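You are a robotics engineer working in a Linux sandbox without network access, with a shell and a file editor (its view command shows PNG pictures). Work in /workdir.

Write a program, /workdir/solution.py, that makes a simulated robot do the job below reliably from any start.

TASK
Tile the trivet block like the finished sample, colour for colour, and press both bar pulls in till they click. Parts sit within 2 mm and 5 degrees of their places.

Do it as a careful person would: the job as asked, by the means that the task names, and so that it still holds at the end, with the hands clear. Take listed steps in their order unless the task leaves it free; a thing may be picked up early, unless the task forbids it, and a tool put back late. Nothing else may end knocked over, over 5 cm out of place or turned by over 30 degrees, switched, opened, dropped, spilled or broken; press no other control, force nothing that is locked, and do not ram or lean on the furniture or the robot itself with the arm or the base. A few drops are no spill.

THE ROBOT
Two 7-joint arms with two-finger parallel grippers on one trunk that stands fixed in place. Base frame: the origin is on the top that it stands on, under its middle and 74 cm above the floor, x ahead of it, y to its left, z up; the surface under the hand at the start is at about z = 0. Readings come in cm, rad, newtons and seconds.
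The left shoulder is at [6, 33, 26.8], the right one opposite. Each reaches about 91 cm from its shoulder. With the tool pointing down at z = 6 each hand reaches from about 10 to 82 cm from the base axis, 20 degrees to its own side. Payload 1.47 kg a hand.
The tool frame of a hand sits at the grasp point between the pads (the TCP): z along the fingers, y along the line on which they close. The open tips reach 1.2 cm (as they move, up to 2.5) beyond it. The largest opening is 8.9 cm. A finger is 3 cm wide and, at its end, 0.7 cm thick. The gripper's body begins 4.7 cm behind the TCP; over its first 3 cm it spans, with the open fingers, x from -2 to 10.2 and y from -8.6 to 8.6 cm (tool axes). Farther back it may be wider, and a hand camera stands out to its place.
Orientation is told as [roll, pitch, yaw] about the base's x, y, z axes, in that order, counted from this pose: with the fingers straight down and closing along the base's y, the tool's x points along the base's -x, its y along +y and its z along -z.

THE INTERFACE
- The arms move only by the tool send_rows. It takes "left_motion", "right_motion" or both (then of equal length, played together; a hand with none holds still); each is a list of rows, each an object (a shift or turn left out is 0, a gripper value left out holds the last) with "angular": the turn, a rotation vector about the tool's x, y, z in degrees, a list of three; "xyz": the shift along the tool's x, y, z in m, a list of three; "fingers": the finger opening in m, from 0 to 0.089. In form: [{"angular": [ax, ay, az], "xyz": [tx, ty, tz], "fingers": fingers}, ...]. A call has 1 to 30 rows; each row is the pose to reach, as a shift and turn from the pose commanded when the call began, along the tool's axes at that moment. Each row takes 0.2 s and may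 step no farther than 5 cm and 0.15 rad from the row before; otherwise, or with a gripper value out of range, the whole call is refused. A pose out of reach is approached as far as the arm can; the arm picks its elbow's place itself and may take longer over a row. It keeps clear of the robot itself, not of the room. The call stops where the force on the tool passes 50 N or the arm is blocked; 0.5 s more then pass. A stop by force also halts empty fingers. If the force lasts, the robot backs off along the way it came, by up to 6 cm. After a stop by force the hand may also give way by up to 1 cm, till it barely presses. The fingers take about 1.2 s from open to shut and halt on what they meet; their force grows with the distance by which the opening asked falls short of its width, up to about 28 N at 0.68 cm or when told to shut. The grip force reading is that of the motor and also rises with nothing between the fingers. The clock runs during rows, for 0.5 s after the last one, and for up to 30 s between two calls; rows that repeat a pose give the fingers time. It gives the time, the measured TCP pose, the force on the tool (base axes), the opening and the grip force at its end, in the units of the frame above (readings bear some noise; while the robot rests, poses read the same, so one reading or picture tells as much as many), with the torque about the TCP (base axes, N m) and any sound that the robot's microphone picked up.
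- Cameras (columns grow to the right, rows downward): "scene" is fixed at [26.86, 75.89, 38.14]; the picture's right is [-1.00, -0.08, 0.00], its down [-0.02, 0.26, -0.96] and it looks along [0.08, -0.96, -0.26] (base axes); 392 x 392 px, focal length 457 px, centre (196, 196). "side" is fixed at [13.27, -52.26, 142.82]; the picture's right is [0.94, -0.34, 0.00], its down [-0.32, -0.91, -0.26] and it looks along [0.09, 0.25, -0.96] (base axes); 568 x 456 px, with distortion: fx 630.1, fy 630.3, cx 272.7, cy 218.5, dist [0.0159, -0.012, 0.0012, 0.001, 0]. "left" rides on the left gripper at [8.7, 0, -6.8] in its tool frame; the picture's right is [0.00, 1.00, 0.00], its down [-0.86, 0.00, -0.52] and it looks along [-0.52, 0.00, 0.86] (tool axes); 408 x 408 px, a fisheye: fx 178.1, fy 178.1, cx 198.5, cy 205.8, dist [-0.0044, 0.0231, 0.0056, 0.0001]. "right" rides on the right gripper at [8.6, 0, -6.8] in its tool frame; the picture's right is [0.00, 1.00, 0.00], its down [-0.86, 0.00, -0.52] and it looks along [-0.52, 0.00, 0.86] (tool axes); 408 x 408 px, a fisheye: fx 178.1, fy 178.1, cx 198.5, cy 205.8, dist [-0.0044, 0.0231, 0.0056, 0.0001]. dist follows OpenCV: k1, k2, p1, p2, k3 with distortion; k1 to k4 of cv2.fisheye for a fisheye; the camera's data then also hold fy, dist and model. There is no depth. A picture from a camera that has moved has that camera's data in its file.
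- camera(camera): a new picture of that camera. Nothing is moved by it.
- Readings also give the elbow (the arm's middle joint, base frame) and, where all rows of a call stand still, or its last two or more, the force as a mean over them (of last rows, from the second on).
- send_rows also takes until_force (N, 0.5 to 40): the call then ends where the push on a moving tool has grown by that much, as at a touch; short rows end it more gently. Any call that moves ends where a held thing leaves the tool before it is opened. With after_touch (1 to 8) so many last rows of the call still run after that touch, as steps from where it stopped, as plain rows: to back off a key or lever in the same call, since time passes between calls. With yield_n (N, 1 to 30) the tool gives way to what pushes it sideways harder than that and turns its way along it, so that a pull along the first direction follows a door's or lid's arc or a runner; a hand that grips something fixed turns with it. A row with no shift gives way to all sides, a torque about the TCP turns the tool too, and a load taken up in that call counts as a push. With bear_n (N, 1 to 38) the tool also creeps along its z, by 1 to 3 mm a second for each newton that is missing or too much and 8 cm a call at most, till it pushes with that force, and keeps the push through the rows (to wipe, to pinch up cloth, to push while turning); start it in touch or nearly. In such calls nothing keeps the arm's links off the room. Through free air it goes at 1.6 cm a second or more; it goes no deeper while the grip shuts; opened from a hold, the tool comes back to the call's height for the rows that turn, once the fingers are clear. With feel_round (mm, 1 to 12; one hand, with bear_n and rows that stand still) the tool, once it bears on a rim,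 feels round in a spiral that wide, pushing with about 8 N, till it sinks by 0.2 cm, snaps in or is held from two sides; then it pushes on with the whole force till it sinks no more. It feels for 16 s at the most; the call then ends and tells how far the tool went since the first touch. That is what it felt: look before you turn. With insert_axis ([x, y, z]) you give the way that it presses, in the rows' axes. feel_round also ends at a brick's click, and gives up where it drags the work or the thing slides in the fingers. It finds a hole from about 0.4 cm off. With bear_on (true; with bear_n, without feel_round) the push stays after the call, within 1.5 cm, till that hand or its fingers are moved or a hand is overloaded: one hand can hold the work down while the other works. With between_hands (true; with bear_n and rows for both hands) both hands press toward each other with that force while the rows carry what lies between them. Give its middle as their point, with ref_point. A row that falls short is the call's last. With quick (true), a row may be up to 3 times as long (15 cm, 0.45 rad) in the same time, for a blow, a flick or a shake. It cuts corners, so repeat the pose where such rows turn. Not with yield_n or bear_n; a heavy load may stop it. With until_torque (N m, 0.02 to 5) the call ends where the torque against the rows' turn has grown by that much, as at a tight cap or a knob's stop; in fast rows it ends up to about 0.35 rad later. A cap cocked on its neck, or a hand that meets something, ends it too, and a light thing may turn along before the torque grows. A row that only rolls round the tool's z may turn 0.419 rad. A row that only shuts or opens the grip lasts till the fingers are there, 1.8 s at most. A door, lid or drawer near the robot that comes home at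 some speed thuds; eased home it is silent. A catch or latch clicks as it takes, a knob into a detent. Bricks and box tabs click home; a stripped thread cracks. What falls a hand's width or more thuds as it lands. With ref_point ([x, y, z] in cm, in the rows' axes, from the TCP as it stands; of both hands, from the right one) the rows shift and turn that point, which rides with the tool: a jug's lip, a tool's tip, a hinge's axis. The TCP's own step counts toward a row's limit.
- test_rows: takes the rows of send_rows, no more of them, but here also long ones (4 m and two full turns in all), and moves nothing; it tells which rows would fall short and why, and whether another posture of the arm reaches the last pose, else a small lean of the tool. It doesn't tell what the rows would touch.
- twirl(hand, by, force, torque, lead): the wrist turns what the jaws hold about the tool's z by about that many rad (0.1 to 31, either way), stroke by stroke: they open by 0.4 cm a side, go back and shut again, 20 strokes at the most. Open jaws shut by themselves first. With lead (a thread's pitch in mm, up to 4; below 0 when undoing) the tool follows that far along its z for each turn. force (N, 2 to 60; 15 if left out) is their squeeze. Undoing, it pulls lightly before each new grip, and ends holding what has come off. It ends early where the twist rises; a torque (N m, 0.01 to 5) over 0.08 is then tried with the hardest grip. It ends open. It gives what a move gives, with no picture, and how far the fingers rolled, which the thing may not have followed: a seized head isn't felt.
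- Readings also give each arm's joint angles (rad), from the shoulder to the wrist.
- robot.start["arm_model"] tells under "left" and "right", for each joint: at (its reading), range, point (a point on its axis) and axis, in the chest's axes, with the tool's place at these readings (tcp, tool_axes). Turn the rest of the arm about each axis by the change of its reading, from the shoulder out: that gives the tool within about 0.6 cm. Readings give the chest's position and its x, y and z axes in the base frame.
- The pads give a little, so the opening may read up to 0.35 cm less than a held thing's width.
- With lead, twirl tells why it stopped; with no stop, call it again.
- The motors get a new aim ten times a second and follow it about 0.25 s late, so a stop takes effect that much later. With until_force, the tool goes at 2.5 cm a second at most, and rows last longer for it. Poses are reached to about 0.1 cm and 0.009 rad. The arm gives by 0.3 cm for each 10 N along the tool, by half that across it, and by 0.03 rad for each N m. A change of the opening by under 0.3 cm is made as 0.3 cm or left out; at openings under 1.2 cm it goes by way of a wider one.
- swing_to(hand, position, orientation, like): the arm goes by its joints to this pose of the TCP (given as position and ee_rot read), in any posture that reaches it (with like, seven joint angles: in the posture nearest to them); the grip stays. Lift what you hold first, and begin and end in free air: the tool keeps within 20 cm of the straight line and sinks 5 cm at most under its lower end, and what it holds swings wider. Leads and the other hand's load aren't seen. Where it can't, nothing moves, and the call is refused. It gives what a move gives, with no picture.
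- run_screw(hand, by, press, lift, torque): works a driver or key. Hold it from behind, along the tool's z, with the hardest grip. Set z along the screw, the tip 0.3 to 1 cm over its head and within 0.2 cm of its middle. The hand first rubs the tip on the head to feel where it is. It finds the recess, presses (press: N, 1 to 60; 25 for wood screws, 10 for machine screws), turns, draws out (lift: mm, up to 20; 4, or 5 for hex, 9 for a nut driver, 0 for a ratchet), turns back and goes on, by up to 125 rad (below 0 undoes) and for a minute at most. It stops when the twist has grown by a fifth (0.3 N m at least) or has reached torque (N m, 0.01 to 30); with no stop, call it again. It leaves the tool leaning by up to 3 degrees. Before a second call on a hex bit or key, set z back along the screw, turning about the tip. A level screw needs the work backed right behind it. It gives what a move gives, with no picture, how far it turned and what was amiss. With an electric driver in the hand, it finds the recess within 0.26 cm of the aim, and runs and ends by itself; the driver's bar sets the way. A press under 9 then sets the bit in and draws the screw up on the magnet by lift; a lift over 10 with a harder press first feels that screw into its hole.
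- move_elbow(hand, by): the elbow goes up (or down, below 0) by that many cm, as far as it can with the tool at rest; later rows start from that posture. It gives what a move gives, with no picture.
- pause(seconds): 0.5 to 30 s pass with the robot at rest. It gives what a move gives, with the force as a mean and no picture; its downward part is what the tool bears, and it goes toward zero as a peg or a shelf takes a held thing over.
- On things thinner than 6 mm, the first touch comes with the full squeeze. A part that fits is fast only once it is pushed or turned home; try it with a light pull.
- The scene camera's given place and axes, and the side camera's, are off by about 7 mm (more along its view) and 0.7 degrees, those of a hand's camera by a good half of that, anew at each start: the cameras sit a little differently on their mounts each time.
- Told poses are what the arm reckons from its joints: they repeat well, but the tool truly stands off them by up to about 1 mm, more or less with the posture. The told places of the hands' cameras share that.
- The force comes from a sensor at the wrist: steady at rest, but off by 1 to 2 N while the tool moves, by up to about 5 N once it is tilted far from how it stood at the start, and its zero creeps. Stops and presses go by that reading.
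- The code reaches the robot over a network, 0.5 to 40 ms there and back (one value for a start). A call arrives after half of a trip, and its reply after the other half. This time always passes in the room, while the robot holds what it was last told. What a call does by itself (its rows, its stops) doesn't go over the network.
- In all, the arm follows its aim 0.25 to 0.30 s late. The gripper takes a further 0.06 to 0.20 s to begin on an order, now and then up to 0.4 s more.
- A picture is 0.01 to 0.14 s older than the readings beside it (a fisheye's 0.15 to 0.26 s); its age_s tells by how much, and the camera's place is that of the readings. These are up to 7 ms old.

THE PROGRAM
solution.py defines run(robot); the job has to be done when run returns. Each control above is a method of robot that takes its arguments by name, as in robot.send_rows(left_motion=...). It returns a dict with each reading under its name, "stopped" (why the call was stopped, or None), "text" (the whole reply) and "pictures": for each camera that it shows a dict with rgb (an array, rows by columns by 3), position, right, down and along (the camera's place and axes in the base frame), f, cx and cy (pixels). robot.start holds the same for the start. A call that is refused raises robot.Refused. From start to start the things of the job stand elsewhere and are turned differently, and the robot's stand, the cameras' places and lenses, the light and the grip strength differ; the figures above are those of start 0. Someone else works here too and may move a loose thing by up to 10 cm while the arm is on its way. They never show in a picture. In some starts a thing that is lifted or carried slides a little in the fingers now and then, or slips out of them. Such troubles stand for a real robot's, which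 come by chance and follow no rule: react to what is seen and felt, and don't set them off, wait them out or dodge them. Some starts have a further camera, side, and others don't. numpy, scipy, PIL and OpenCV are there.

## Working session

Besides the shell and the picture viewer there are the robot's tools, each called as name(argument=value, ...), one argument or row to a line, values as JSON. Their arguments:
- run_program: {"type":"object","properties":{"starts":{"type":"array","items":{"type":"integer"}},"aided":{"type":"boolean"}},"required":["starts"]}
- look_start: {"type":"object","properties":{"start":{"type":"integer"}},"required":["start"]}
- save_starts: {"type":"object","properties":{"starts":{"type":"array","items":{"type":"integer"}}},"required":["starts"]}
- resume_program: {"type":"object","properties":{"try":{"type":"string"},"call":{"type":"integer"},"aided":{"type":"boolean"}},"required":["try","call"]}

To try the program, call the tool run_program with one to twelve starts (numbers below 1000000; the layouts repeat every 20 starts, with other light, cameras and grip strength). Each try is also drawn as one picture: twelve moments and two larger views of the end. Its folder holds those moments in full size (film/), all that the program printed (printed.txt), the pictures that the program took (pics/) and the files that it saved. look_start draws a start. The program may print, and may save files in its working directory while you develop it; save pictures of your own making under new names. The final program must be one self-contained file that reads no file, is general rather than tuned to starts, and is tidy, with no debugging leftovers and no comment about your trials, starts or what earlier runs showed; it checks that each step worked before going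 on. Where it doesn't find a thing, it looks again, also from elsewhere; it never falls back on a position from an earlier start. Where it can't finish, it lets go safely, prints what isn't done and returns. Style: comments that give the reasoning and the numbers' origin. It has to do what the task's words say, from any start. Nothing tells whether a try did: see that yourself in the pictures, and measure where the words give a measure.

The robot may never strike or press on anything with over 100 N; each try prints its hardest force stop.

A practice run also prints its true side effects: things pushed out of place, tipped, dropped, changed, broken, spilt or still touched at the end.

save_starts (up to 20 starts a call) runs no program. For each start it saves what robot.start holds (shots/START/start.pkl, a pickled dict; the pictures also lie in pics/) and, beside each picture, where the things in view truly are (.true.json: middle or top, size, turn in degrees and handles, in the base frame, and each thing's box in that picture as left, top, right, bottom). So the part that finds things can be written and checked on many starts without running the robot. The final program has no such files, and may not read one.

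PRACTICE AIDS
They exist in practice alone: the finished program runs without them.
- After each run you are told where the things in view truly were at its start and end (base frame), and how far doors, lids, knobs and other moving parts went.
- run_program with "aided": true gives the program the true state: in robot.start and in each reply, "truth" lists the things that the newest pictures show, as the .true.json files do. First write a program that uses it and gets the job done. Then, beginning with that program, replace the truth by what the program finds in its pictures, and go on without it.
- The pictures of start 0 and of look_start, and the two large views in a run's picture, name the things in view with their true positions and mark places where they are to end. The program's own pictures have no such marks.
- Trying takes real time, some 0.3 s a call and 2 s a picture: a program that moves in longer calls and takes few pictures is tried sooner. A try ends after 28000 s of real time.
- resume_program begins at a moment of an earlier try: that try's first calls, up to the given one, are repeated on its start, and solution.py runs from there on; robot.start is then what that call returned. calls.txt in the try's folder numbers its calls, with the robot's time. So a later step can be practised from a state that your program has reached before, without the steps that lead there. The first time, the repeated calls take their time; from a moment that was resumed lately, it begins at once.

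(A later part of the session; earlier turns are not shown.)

View /workdir/v/a.png

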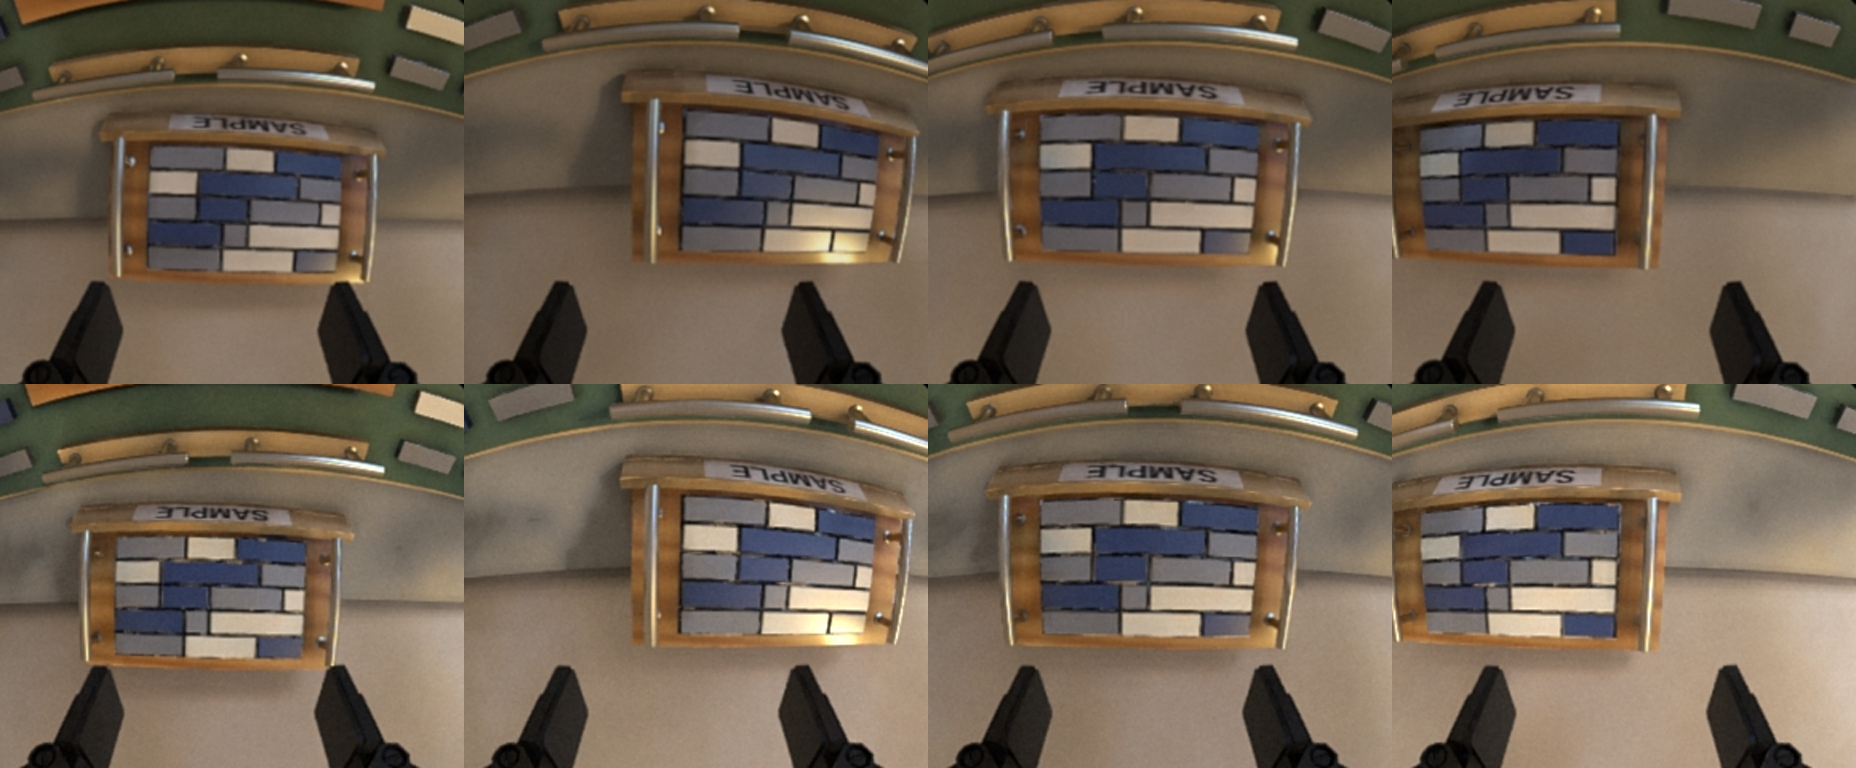

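```bash
cd /workdir && ls -la . src dev && cat mk.sh && cat src/a_head.py src/b_shot.py
```

```text
.:
total 124
drwxr-xr-x  9 agent agent  4096 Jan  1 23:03 .
drwxr-xr-x 22 root  root   4096 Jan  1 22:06 ..
drwxr-xr-x  2 agent agent  4096 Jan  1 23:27 dev
-rwxr-xr-x  1 agent agent   296 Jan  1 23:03 mk.sh
drwxr-xr-x  2 agent agent  4096 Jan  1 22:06 pics
drwxr-xr-x 20 agent agent  4096 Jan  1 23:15 runs
-rw-r--r--  1 agent agent   831 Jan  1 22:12 sheet.py
drwxr-xr-x 22 agent agent  4096 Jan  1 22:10 shots
-rw-r--r--  1 agent agent 55081 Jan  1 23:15 solution.py
drwxr-xr-x  2 agent agent  4096 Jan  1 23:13 src
drwxr-xr-x  3 agent agent  4096 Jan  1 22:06 start0
-rw-r--r--  1 agent agent   363 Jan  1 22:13 t1.py
-rw-r--r--  1 agent agent  2321 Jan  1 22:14 t2.py
-rw-r--r--  1 agent agent   796 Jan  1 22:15 t3.py
-rw-r--r--  1 agent agent  1365 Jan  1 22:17 t4.py
-rw-r--r--  1 agent agent   866 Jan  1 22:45 t5.py
-rw-r--r--  1 agent agent   327 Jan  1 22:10 up.py
drwxr-xr-x  2 agent agent  4096 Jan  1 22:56 v

dev:
total 120
drwxr-xr-x 2 agent agent 4096 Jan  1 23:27 .
drwxr-xr-x 9 agent agent 4096 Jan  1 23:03 ..
-rw-r--r-- 1 agent agent 2823 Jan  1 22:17 base.py
-rw-r--r-- 1 agent agent 2121 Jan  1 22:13 cam.py
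-rw-r--r-- 1 agent agent  804 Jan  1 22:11 e1.py
-rw-r--r-- 1 agent agent 2315 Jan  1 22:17 e2.py
-rw-r--r-- 1 agent agent 2580 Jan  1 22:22 e3.py
-rw-r--r-- 1 agent agent 4138 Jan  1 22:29 e4.py
-rw-r--r-- 1 agent agent  956 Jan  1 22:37 e5.py
-rw-r--r-- 1 agent agent 1333 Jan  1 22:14 edge.py
-rw-r--r-- 1 agent agent  573 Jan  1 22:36 kin.py
-rw-r--r-- 1 agent agent 1239 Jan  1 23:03 notes.py
-rw-r--r-- 1 agent agent  822 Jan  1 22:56 o1.py
-rw-r--r-- 1 agent agent 1545 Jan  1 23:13 o10.py
-rw-r--r-- 1 agent agent 1169 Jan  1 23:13 o11.py
-rw-r--r-- 1 agent agent  512 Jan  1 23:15 o12.py
-rw-r--r-- 1 agent agent  661 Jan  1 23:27 o13.py
-rw-r--r-- 1 agent agent 1081 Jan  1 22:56 o2.py
-rw-r--r-- 1 agent agent 1099 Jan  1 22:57 o3.py
-rw-r--r-- 1 agent agent 1464 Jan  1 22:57 o4.py
-rw-r--r-- 1 agent agent 1847 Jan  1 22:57 o5.py
-rw-r--r-- 1 agent agent 1052 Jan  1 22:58 o6.py
-rw-r--r-- 1 agent agent 1441 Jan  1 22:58 o7.py
-rw-r--r-- 1 agent agent 1105 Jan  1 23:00 o8.py
-rw-r--r-- 1 agent agent  932 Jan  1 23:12 o9.py
-rw-r--r-- 1 agent agent 1318 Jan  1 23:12 off.py
-rw-r--r-- 1 agent agent 3448 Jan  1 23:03 shim.py
-rw-r--r-- 1 agent agent 4393 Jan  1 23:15 x1.py

src:
total 72
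drwxr-xr-x 2 agent agent  4096 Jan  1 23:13 .
drwxr-xr-x 9 agent agent  4096 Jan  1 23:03 ..
-rw-r--r-- 1 agent agent  4121 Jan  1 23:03 a_head.py
-rw-r--r-- 1 agent agent  5046 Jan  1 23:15 b_shot.py
-rw-r--r-- 1 agent agent  8992 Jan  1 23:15 c_fit.py
-rw-r--r-- 1 agent agent  5368 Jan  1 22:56 d_read.py
-rw-r--r-- 1 agent agent  5311 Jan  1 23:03 e_arm.py
-rw-r--r-- 1 agent agent 17163 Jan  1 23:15 f_job.py
#!/bin/bash
# mk.sh [extra dev files]: program + shim ; mk.sh final: program alone
cd /workdir
if [ "$1" = final ]; then cat src/[a-y]_*.py > solution.py; else cat src/[a-y]_*.py dev/shim.py dev/notes.py "$@" > solution.py; fi
python3 -c "compile(open('/workdir/solution.py').read(),'s','exec')"
"""Tile the trivet block like the finished sample, then press in both bar pulls.

The right arm does the job and its hand camera does all the seeing.  That
camera's told place is off by about 0.4 cm, twice what a pocket forgives, so it
is first calibrated on the block.  The pockets are read from the block's ribs
and the colours from the sample.  Each part is then looked at, gripped, measured
in the fingers, set down by touch and checked; one that was moved or has slipped
is looked for and taken again.

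Lengths are in cm, forces in N.  Every frame here is upright: z up, x along the
thing's length.  The hand's frame is the tool frame turned over, so its z points
from the fingertips to the wrist and the camera rides on its -x side.
"""
import math

import cv2
import numpy as np
from scipy.optimize import least_squares, linear_sum_assignment, minimize
from scipy.spatial.transform import Rotation

# The kit, as measured in calibrated pictures and by touch.
BLOCK = (30.0, 16.0, 3.0)    # length, width, height of its top over the mat
MAT_HEIGHT = 0.9             # the mat's top over the table
PITCH = 2.6                  # the ribs stand on a square grid of this pitch ...
ROWS, UNITS = 5, 8           # ... with so many rows of so many units
RIB_HEIGHT = 0.5
TILE_WIDTH, TILE_HEIGHT = 2.2, 1.0
HOLE = (12.9, 4.8, 0.49)     # the pulls' holes: +-along, +-across, radius
BAR_LENGTH, BAR_RADIUS = 13.6, 0.58
BAR_IN_RACK = 4.65           # a bar's axis over the mat while it is in the rack
BAR_HOME = 3.15              # a bar's axis over the block when it is home
EASEL_TILT = 50.0            # degrees
EASEL_MIDDLE = 9.5           # the middle of the sample's tiles over the table

# The hand.
TIP = 2.5                    # nearly shut fingers end this far below the TCP
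LENS = 8.65                  # the camera rides this far to -x of the TCP
TURN_OVER = np.diag([-1.0, 1.0, -1.0])    # hand axes <-> tool axes


class GiveUp(Exception):
    """A step failed and trying again did not help."""


class Setback(Exception):
    """A step failed in a way that a new look and a new try may mend."""


class Slipped(Setback):
    """What the hand held is gone."""


# ---------------------------------------------------------------- geometry

class Pose:
    """A frame: origin p and axes R (columns)."""

    def __init__(self, p=(0.0, 0.0, 0.0), R=None):
        self.p = np.array(p, float)
        self.R = np.eye(3) if R is None else np.array(R, float)

    def __call__(self, points):
        return np.asarray(points, float) @ self.R.T + self.p

    def __mul__(self, other):
        return Pose(self(other.p), self.R @ other.R)

    def local(self, points):
        return (np.asarray(points, float) - self.p) @ self.R

    def inverse(self):
        return Pose(-self.p @ self.R, self.R.T)

    def moved(self, step):
        """Shifted along, and turned (rad) about, its own axes."""
        return self * Pose(step[:3], Rotation.from_rotvec(step[3:]).as_matrix())

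    def at_height(self, z):
        return Pose([self.p[0], self.p[1], z], self.R)

    def levelled(self):
        return frame(*self.p, self.yaw)

    @property
    def yaw(self):
        return math.degrees(math.atan2(self.R[1, 0], self.R[0, 0]))

    @property
    def tilt(self):
        return math.degrees(math.acos(min(1.0, self.R[2, 2])))


def frame(x=0.0, y=0.0, z=0.0, yaw=0.0, pitch=0.0, roll=0.0):
    turn = Rotation.from_euler("xyz", [roll, pitch, yaw], degrees=True)
    return Pose([x, y, z], turn.as_matrix())


def apart(a, b):
    """Level distance between two poses."""
    return float(np.linalg.norm(a.p[:2] - b.p[:2]))


def angle_between(a, b, period=180.0):
    """Difference in yaw of things that look the same every `period` degrees."""
    return abs((a.yaw - b.yaw + period / 2) % period - period / 2)


def grid(xs, ys, z=0.0):
    x, y = np.meshgrid(xs, ys, indexing="ij")
    return np.stack([x, y, np.full(x.shape, float(z))], -1)


def corners(xs, ys, zs):
    return np.array([(x, y, z) for x in xs for y in ys for z in zs], float)


def tile_length(units):
    return (units - 1) * PITCH + TILE_WIDTH


# ---------------------------------------------------------------- pictures

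class Shot:
    """A picture of the hand camera, and the way between it and the room."""

    def __init__(self, picture, hand, opening, mount):
        self.rgb = np.asarray(picture["rgb"], np.float32)
        self.hand = hand
        self.mount = mount    # the camera's error on its mount, shared by all shots
        u, _, vt = np.linalg.svd(np.stack([picture[k] for k in ("right", "down", "along")], 1))
        self.told = Pose(picture["position"], u @ vt)
        self.focal = np.array([picture["f"], picture.get("fy", picture["f"])])
        # The told centre counts from a pixel's corner, OpenCV from its middle.
        self.centre = np.array([picture["cx"], picture["cy"]]) - 0.5
        self.dist = picture["dist"]
        self.free = np.zeros(self.rgb.shape[:2], np.uint8)
        size = len(self.free)
        cv2.circle(self.free, (size // 2, size // 2), size // 2 - 8, 1, -1)
        self.free[3 * size // 4:] = 0    # the palm fills the lowest quarter
        pad = opening / 2
        tip, knuckle, link = (corners((-1.6, 1.6), (pad - 0.1, outer), (z,))
                              for outer, z in ((pad + 1.0, -TIP - 0.15), (pad + 2.2, 1.2), (9.0, 5.0)))
        for side in (-1, 1):
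            self.hide(hand(np.vstack([tip, knuckle]) * [1, side, 1]))
            self.hide(hand(np.vstack([knuckle, link]) * [1, side, 1]))

    @property
    def eye(self):
        return self.told.moved(self.mount)

    def hide(self, points):
        """Leave out what a convex thing with these corners covers."""
        hull = cv2.convexHull(np.round(self.project(points)).astype(np.int32))
        cv2.fillConvexPoly(self.free, hull, 0)

    def project(self, points):
        q = self.eye.local(points)
        radius = np.hypot(q[..., 0], q[..., 1]) + 1e-9
        angle = np.arctan2(radius, q[..., 2])
        a2, k = angle * angle, self.dist
        bent = angle * (1 + a2 * (k[0] + a2 * (k[1] + a2 * (k[2] + a2 * k[3]))))
        return q[..., :2] * (bent / radius)[..., None] * self.focal + self.centre

    def read(self, pixels, image):
        """Values of an image at a 2-D array of pixels, and which of them show the room."""
        pixels = pixels.astype(np.float32)
        values = cv2.remap(image, pixels, None, cv2.INTER_CUBIC)
        return values, cv2.remap(self.free, pixels, None, cv2.INTER_NEAREST) > 0

    def sample(self, points, image=None):
        return self.read(self.project(points), self.rgb if image is None else image)

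    def colour(self, pose, length):
        """Log colour of a tile's top, or None if it is not in view.

        Glare only ever adds light, so the darker part of the face is taken."""
        reach = length / 2 - 0.45
        patch = grid(np.linspace(-reach, reach, 15), np.linspace(-0.6, 0.6, 5))
        values, seen = self.sample(pose(patch))
        if seen.mean() < 0.6:
            return None
        values = values[seen]
        darker = values[np.argsort(values.sum(1))[:len(values) // 2]]
        return np.log(np.maximum(darker.mean(0), 1.0))

    def edges(self, image, points, outward, reach):
        """Look for an edge near each point, `reach` pixels either way.

        A one-channel image has to fall on the way out; in colour any change
        counts.  Of several edges the innermost is taken, because shadows, side
        faces and neighbours all lie farther out than a thing's own rim.
        Gives the pixels found, the edges' normals, and which points are in view
        and which of them have an edge."""
        pixels = self.project(points[0])
        along = self.project(points[0] + 0.02 * points[1]) - pixels
        along /= np.linalg.norm(along, axis=1, keepdims=True) + 1e-12
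        normal = along[:, ::-1] * [1, -1]
        out = self.project(points[0] + 0.02 * outward) - pixels
        normal *= np.where((out * normal).sum(1) < 0, -1, 1)[:, None]
        steps = np.arange(-reach - 1, reach + 1.01, 0.25)
        line = pixels[:, None] + steps[:, None] * normal[:, None]
        profile, seen = self.read(line, image)
        for side in (-1, 1):
            profile = profile + self.read(line + side * along[:, None], image)[0]
        change = (profile[:, :-8] - profile[:, 8:]) / 3    # over two pixels
        change = np.linalg.norm(change, axis=2) if change.ndim == 3 else change
        before, here, after = change[:, :-2], change[:, 1:-1], change[:, 2:]
        floor = np.maximum(EDGE_FLOOR, EDGE_SHARE * change.max(1, keepdims=True))
        peak = (here >= before) & (here > after) & (here > floor)
        row, i = np.arange(len(pixels)), peak.argmax(1)
        a, b, c = before[row, i], here[row, i], after[row, i]
        offset = steps[i + 5] + 0.125 * (a - c) / np.minimum(a - 2 * b + c, -1e-6) * peak.any(1)
        seen = seen.all(1)
        return pixels + offset[:, None] * normal, normal, seen, seen & peak.any(1)


EDGE_FLOOR = 7.0    # grey levels over two pixels: about three times the cameras' grain
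EDGE_SHARE = 0.5
CLOSE = 1.4
```

```bash
cd /workdir && cat src/c_fit.py src/d_read.py
```

```text
# ---------------------------------------------------------------- fitting outlines

def rectangle_rim(length, width, spacing):
    """Points on a rectangle's four sides: place, direction, way out, side number."""
    parts = []
    for side, (out, half, run) in enumerate([((1, 0, 0), length / 2, width), ((-1, 0, 0), length / 2, width),
                                             ((0, 1, 0), width / 2, length), ((0, -1, 0), width / 2, length)]):
        out = np.array(out, float)
        along = np.cross([0, 0, 1], out)
        count = max(7, round(run / spacing))
        for u in np.linspace(0.3 - run / 2, run / 2 - 0.3, count):
            parts.append([*(half * out + u * along), *along, *out, side])
    return np.array(parts)


class TileShape:
    """A tile's outline; its pose is that of its top face."""

    def __init__(self, length):
        self.top = rectangle_rim(length, TILE_WIDTH, 0.3)

    def rim(self, eye):
        # Over a side face that shows, the bevel glints; the face's lower edge is the cleaner one.
        rim, sight = self.top.copy(), eye - self.top[:, :3]
        face_angle = TILE_HEIGHT * (sight * rim[:, 6:9]).sum(1) / (sight * sight).sum(1)
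        rim[face_angle > 0.02, 2] -= TILE_HEIGHT    # 0.02 rad are 3.5 pixels
        return rim

    @staticmethod
    def image(shot):
        return shot.rgb


class BarShape:
    """A pull's bar, in blue over red, where steel stands out from wood whatever it mirrors."""

    @staticmethod
    def rim(eye):
        toward = np.array([0.0, *eye[1:]]) / np.linalg.norm(eye[1:])
        along = np.array([1.0, 0.0, 0.0])
        beside = np.cross(toward, along)
        parts = []
        for side, way in enumerate((1, -1)):
            # An end face mirrors the wood, so the bar seems to end at that face's upper arc.
            for angle in np.linspace(-0.6, 0.6, 7):
                point = way * BAR_LENGTH / 2 * along + BAR_RADIUS * (math.cos(angle) * toward + math.sin(angle) * beside)
                parts.append([*point, *beside, *(way * along), side])
            for x in np.linspace(-0.47, 0.47, 30) * BAR_LENGTH:
                parts.append([*(x * along + way * BAR_RADIUS * beside), *along, *(way * beside), side + 2])
        return np.array(parts)

    @staticmethod
    def image(shot):
        return 80 * np.minimum(np.log((shot.rgb[..., 2] + 10) / (shot.rgb[..., 0] + 10)), -0.2)


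class BlockShape:
    """The block's top: its outline and the four holes, in red less green, where its wood is bright."""

    def __init__(self):
        holes = []
        for x, y, _ in corners((-HOLE[0], HOLE[0]), (-HOLE[1], HOLE[1]), (0,)):
            for angle in np.linspace(0, 2 * np.pi, 10, endpoint=False):
                c, s = math.cos(angle), math.sin(angle)
                holes.append([x + HOLE[2] * c, y + HOLE[2] * s, 0, -s, c, 0, -c, -s, 0, 4])
        self.outline, self.holes = rectangle_rim(*BLOCK[:2], 0.7), np.array(holes)

    def rim(self, eye):
        # Where a side face shows, wood meets wood and the top's edge is not to be seen.
        face_hidden = ((self.outline[:, :3] - eye) * self.outline[:, 6:9]).sum(1) > 0.3
        return np.vstack([self.outline[face_hidden], self.holes])

    @staticmethod
    def image(shot):
        return shot.rgb[..., 0] - shot.rgb[..., 1]


def fit(shape, pose, shots, slack, reaches=(4, 2.5, 1.5), mount_slack=None):
    """Lay a shape's rim on the edges in the shots.

    `slack` tells how far the pose may be off along and about its own axes (cm,
    degrees; 0 holds that one).  With `mount_slack` the camera's mount is fitted
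    as well.  Gives the pose and, for each side of the shape that is in view, the
    share of it that has an edge within a pixel."""
    mount = shots[0].mount
    slack = np.concatenate([slack, np.zeros(6) if mount_slack is None else mount_slack])
    slack = slack * np.tile(np.repeat([1.0, math.pi / 180], 3), 2)
    free, state, mount_before = slack > 0, np.zeros(12), mount.copy()
    images = [shape.image(shot) for shot in shots]

    def place(values):
        state[free] = values * slack[free]
        mount[:] = mount_before + state[6:]
        return pose.moved(state[:6])

    def misses(values):
        now = place(values)
        return [((shot.project(now(rim[:, :3])) - pixels) * normal).sum(1)
                for shot, (rim, pixels, normal, _, _) in zip(shots, found)]

    def cost(values):
        # Edges are good to 0.3 px; the logarithm keeps stray ones from pulling.
        miss = np.concatenate([m[f[4]] for m, f in zip(misses(values), found)]) / 0.3
        scale = reach * 1.3
        return np.concatenate([np.sign(miss) * scale * np.sqrt(np.log1p((miss / scale) ** 2)), 2 * values])

    values = np.zeros(free.sum())
    for reach in reaches:
        now, found = place(values), []
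        for shot, image in zip(shots, images):
            rim = shape.rim(now.local(shot.eye.p))
            found.append((rim, *shot.edges(image, (now(rim[:, :3]), rim[:, 3:6] @ now.R.T),
                                           rim[:, 6:9] @ now.R.T, reach)))
        values = least_squares(cost, values, method="lm", xtol=1e-4, ftol=1e-4).x
    close = np.concatenate([(np.abs(m) < CLOSE) & f[4] for m, f in zip(misses(values), found)])
    seen = np.concatenate([f[3] for f in found])
    sides = np.concatenate([f[0][:, 9] for f in found])
    support = {int(side): close[seen & (sides == side)].mean()
               for side in set(sides) if (seen & (sides == side)).sum() >= 4}
    return place(values), support


# ---------------------------------------------------------------- searching

CELL = 0.12    # cm to a pixel of a top view: about what the camera resolves from 20 cm
HUE_WEIGHT = 2.5    # light and shade change brightness far more than hue, so hue weighs more


def shifted(image, rows, columns):
    move = np.float32([[1, 0, -columns], [0, 1, -rows]])
    return cv2.warpAffine(image, move, image.shape[::-1])


def find_rectangles(shots, middle, reach, sizes, cell=CELL, plain=True, most=12):
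    """Level rectangles of the given sizes at the height of `middle`, within `reach` of it.

    All four sides have to show an edge, so a piece of a longer thing or a gap
    between things scores low.  Gives (score, index of the size, pose), best first."""
    steps = np.arange(-reach, reach, cell)
    count = len(steps)
    views = []
    for shot in shots:
        top, seen = shot.sample(grid(steps, steps) + middle)
        # Ratios of colours are the same in light and in shade.
        top = np.log(cv2.GaussianBlur(np.maximum(top, 0), (0, 0), 1.3) + 15)
        light = top.mean(2, keepdims=True)
        views.append(np.dstack([light + HUE_WEIGHT * (top - light),
                                cv2.erode(np.float32(seen), np.ones((5, 5)))]))
    turn = min(6.0, math.degrees(4 * cell / max(max(size) for size in sizes)))
    best = np.zeros((len(sizes), count, count), np.float32)
    best_yaw = np.zeros_like(best)
    for yaw in np.linspace(0, 180, round(180 / turn), endpoint=False):
        warp = cv2.getRotationMatrix2D(((count - 1) / 2,) * 2, -yaw, 1)
        ends = sides = busy = weight = 0
        for view in views:
            turned = cv2.warpAffine(view, warp, (count, count))
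            colour, seen = turned[..., :3], np.float32(turned[..., 3] > 0.99)
            gx, gy = (np.sqrt(cv2.transform(cv2.Sobel(colour, -1, *d) ** 2, np.ones((1, 3)))) / 4
                      for d in ((0, 1), (1, 0)))
            total = gx + gy + 0.2    # a step of 20 % counts half, a stronger one little more
            ends = ends + seen * np.maximum(gx - gy, 0) / total
            sides = sides + seen * np.maximum(gy - gx, 0) / total
            busy = busy + seen * (gx + gy) / total
            weight = weight + seen
        ends, sides, busy = (a / np.maximum(weight, 1) for a in (ends, sides, busy))
        for k, size in enumerate(sizes):
            length, width = (s / cell for s in size)
            end = cv2.blur(ends, (int(width - 2) | 1, 1))
            side = cv2.blur(sides, (1, int(length - 2) | 1))
            four = [shifted(end, s * length / 2, 0) for s in (-1, 1)] + [shifted(side, 0, s * width / 2) for s in (-1, 1)]
            score = 4 / sum(1 / (a + 1e-3) for a in four)
            if plain:
                score -= 0.8 * cv2.blur(busy, (int(width - 9) | 1, int(length - 9) | 1))
            score = cv2.warpAffine(score, warp, (count, count), flags=cv2.INTER_LINEAR | cv2.WARP_INVERSE_MAP)
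            better = score > best[k]
            best[k][better], best_yaw[k][better] = score[better], yaw
    hits = []
    for k in range(len(sizes)):
        peaks = (best[k] == cv2.dilate(best[k], np.ones((11, 11)))) & (best[k] > 0.05)
        found = [(float(best[k, i, j]), k, frame(*(middle + [steps[i], steps[j], 0]), float(best_yaw[k, i, j]) - 180))
                 for i, j in np.argwhere(peaks)]
        hits += sorted(found, key=lambda hit: -hit[0])[:most]
    return sorted(hits, key=lambda hit: -hit[0])


# ---------------------------------------------------------------- pockets, sample and colours

class Pocket:
    def __init__(self, row, first, units):
        self.row, self.units = row, units
        self.place = frame((first + (units - UNITS) / 2) * PITCH, (row - (ROWS - 1) / 2) * PITCH, TILE_HEIGHT)
        self.colour = None    # number of the colour that the sample shows here
        self.filled = False

    def __str__(self):
        return f"the {self.units}-unit tile of row {self.row + 1}"


def read_pockets(shots, block):
    """The pockets, from the cross ribs: a rib is a streak on the plain bed."""
    along, across = np.linspace(-0.9, 0.9, 19), np.linspace(-0.7, 0.7, 9)
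    streak = np.zeros((ROWS, UNITS - 1))
    for row, line in np.ndindex(streak.shape):
        middle = [(line + 1 - UNITS / 2) * PITCH, (row - (ROWS - 1) / 2) * PITCH, RIB_HEIGHT / 2]
        sizes = []
        for shot in shots:
            values, seen = shot.sample(block(grid(along, across) + middle))
            if seen.all():
                profile = np.log(values.mean((1, 2)) + 10)
                rest = profile - np.linspace(profile[:3].mean(), profile[-3:].mean(), len(profile))
                sizes.append(np.ptp(rest[5:-5]))
        streak[row, line] = np.median(sizes) if sizes else np.nan
    if np.isnan(streak).any():
        return None
    # The streaks fall into two groups, rib and no rib; part them at the widest step.
    ranked = np.sort(streak.ravel())
    limit = ranked[np.argmax(np.diff(ranked[:-ROWS]))]
    pockets = []
    for row in range(ROWS):
        cuts = [0, *(np.flatnonzero(streak[row] > limit) + 1), UNITS]
        pockets += [Pocket(row, a, b - a) for a, b in zip(cuts, cuts[1:])]
    read_pockets.streak = streak
    return pockets


def dark_lines(shot, blur):
    """How much each pixel looks like a dark joint between tiles, 0 to 1."""
    light = np.log(shot.rgb.max(2) + 10)
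    dip = cv2.morphologyEx(light, cv2.MORPH_BLACKHAT, cv2.getStructuringElement(cv2.MORPH_ELLIPSE, (7, 7)))
    return cv2.GaussianBlur(np.minimum(dip / 0.4, 1.0), (0, 0), blur)


def joint_pattern(pockets):
    """Points on a finished trivet and their weights: + on the joints, - on the tiles.

    Long joints, cross joints and tiles weigh so that a plain face scores 0 and
    only the right way round scores in full."""
    long_joints = [((unit + 0.5 - UNITS / 2) * PITCH, (line - ROWS / 2) * PITCH)
                   for line in range(ROWS + 1) for unit in range(UNITS)]
    cross_joints, faces = [], []
    for pocket in pockets:
        x, y = pocket.place.p[:2]
        for half in range(-pocket.units, pocket.units + 1):
            points = [(x + half * PITCH / 2, y + dy) for dy in (-0.5, 0.5)]
            (cross_joints if abs(half) == pocket.units else faces).extend(points)
    groups = ((long_joints, 0.5), (cross_joints, 0.5), (faces, -1.0))
    points = np.array([(x, y, 0.0) for group, _ in groups for x, y in group])
    return points, np.concatenate([np.full(len(group), weight / len(group)) for group, weight in groups])


def find_sample(shot, pockets, table):
    """Where the pattern of joints stands on its easel, facing the robot: (score, pose)."""
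    points, weights = joint_pattern(pockets)
    cell, border = 0.3, 50
    xs, ys = (shot.eye.p[k] + np.arange(low, high, cell) for k, low, high in ((0, -15, 65), (1, -50, 50)))
    lines, planes, best = dark_lines(shot, 1.0), {}, (-1.0, None)
    for yaw in range(-24, 25, 3):
        for way in (-90, 90):
            stand = frame(0, 0, table + EASEL_MIDDLE, yaw, pitch=-EASEL_TILT) * frame(yaw=way)
            score = 0
            for (x, y, z), weight in zip(stand(points), weights):
                level = round(z, 2)
                if level not in planes:
                    values, seen = shot.sample(grid(xs, ys, level), lines)
                    planes[level] = values * seen
                i, j = border + round(x / cell), border + round(y / cell)
                score = score + weight * planes[level][i:i + len(xs) - 2 * border, j:j + len(ys) - 2 * border]
            i, j = np.unravel_index(score.argmax(), score.shape)
            if score[i, j] > best[0]:
                best = (float(score[i, j]), frame(xs[i + border], ys[j + border]) * stand)
    return best


def fit_sample(shots, pockets, pose):
    """Refine the sample's pose in all six ways: (score, pose)."""
    points, weights = joint_pattern(pockets)
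    unit = np.array([0.4, 0.4, 0.8, 0.05, 0.04, 0.03])    # steps that move the pattern by a pixel or two
    for blur in (2.5, 1.0):
        images = [dark_lines(shot, blur) for shot in shots]

        def cost(step):
            places = pose.moved(step * unit)(points)[None]
            return -np.mean([np.prod(shot.sample(places, image), 0)[0] @ weights
                             for shot, image in zip(shots, images)])

        result = minimize(cost, np.zeros(6), method="Nelder-Mead",
                          options={"initial_simplex": np.vstack([np.zeros(6), np.eye(6)]), "xatol": 0.05})
        pose = pose.moved(result.x * unit)
    return -result.fun, pose


def dullest(colours):
    """Of several looks at one face, a middling one on the dark side: glare hits few views."""
    colours = sorted((c for c in colours if c is not None), key=sum)
    return colours[(len(colours) - 1) // 2] if colours else None
```

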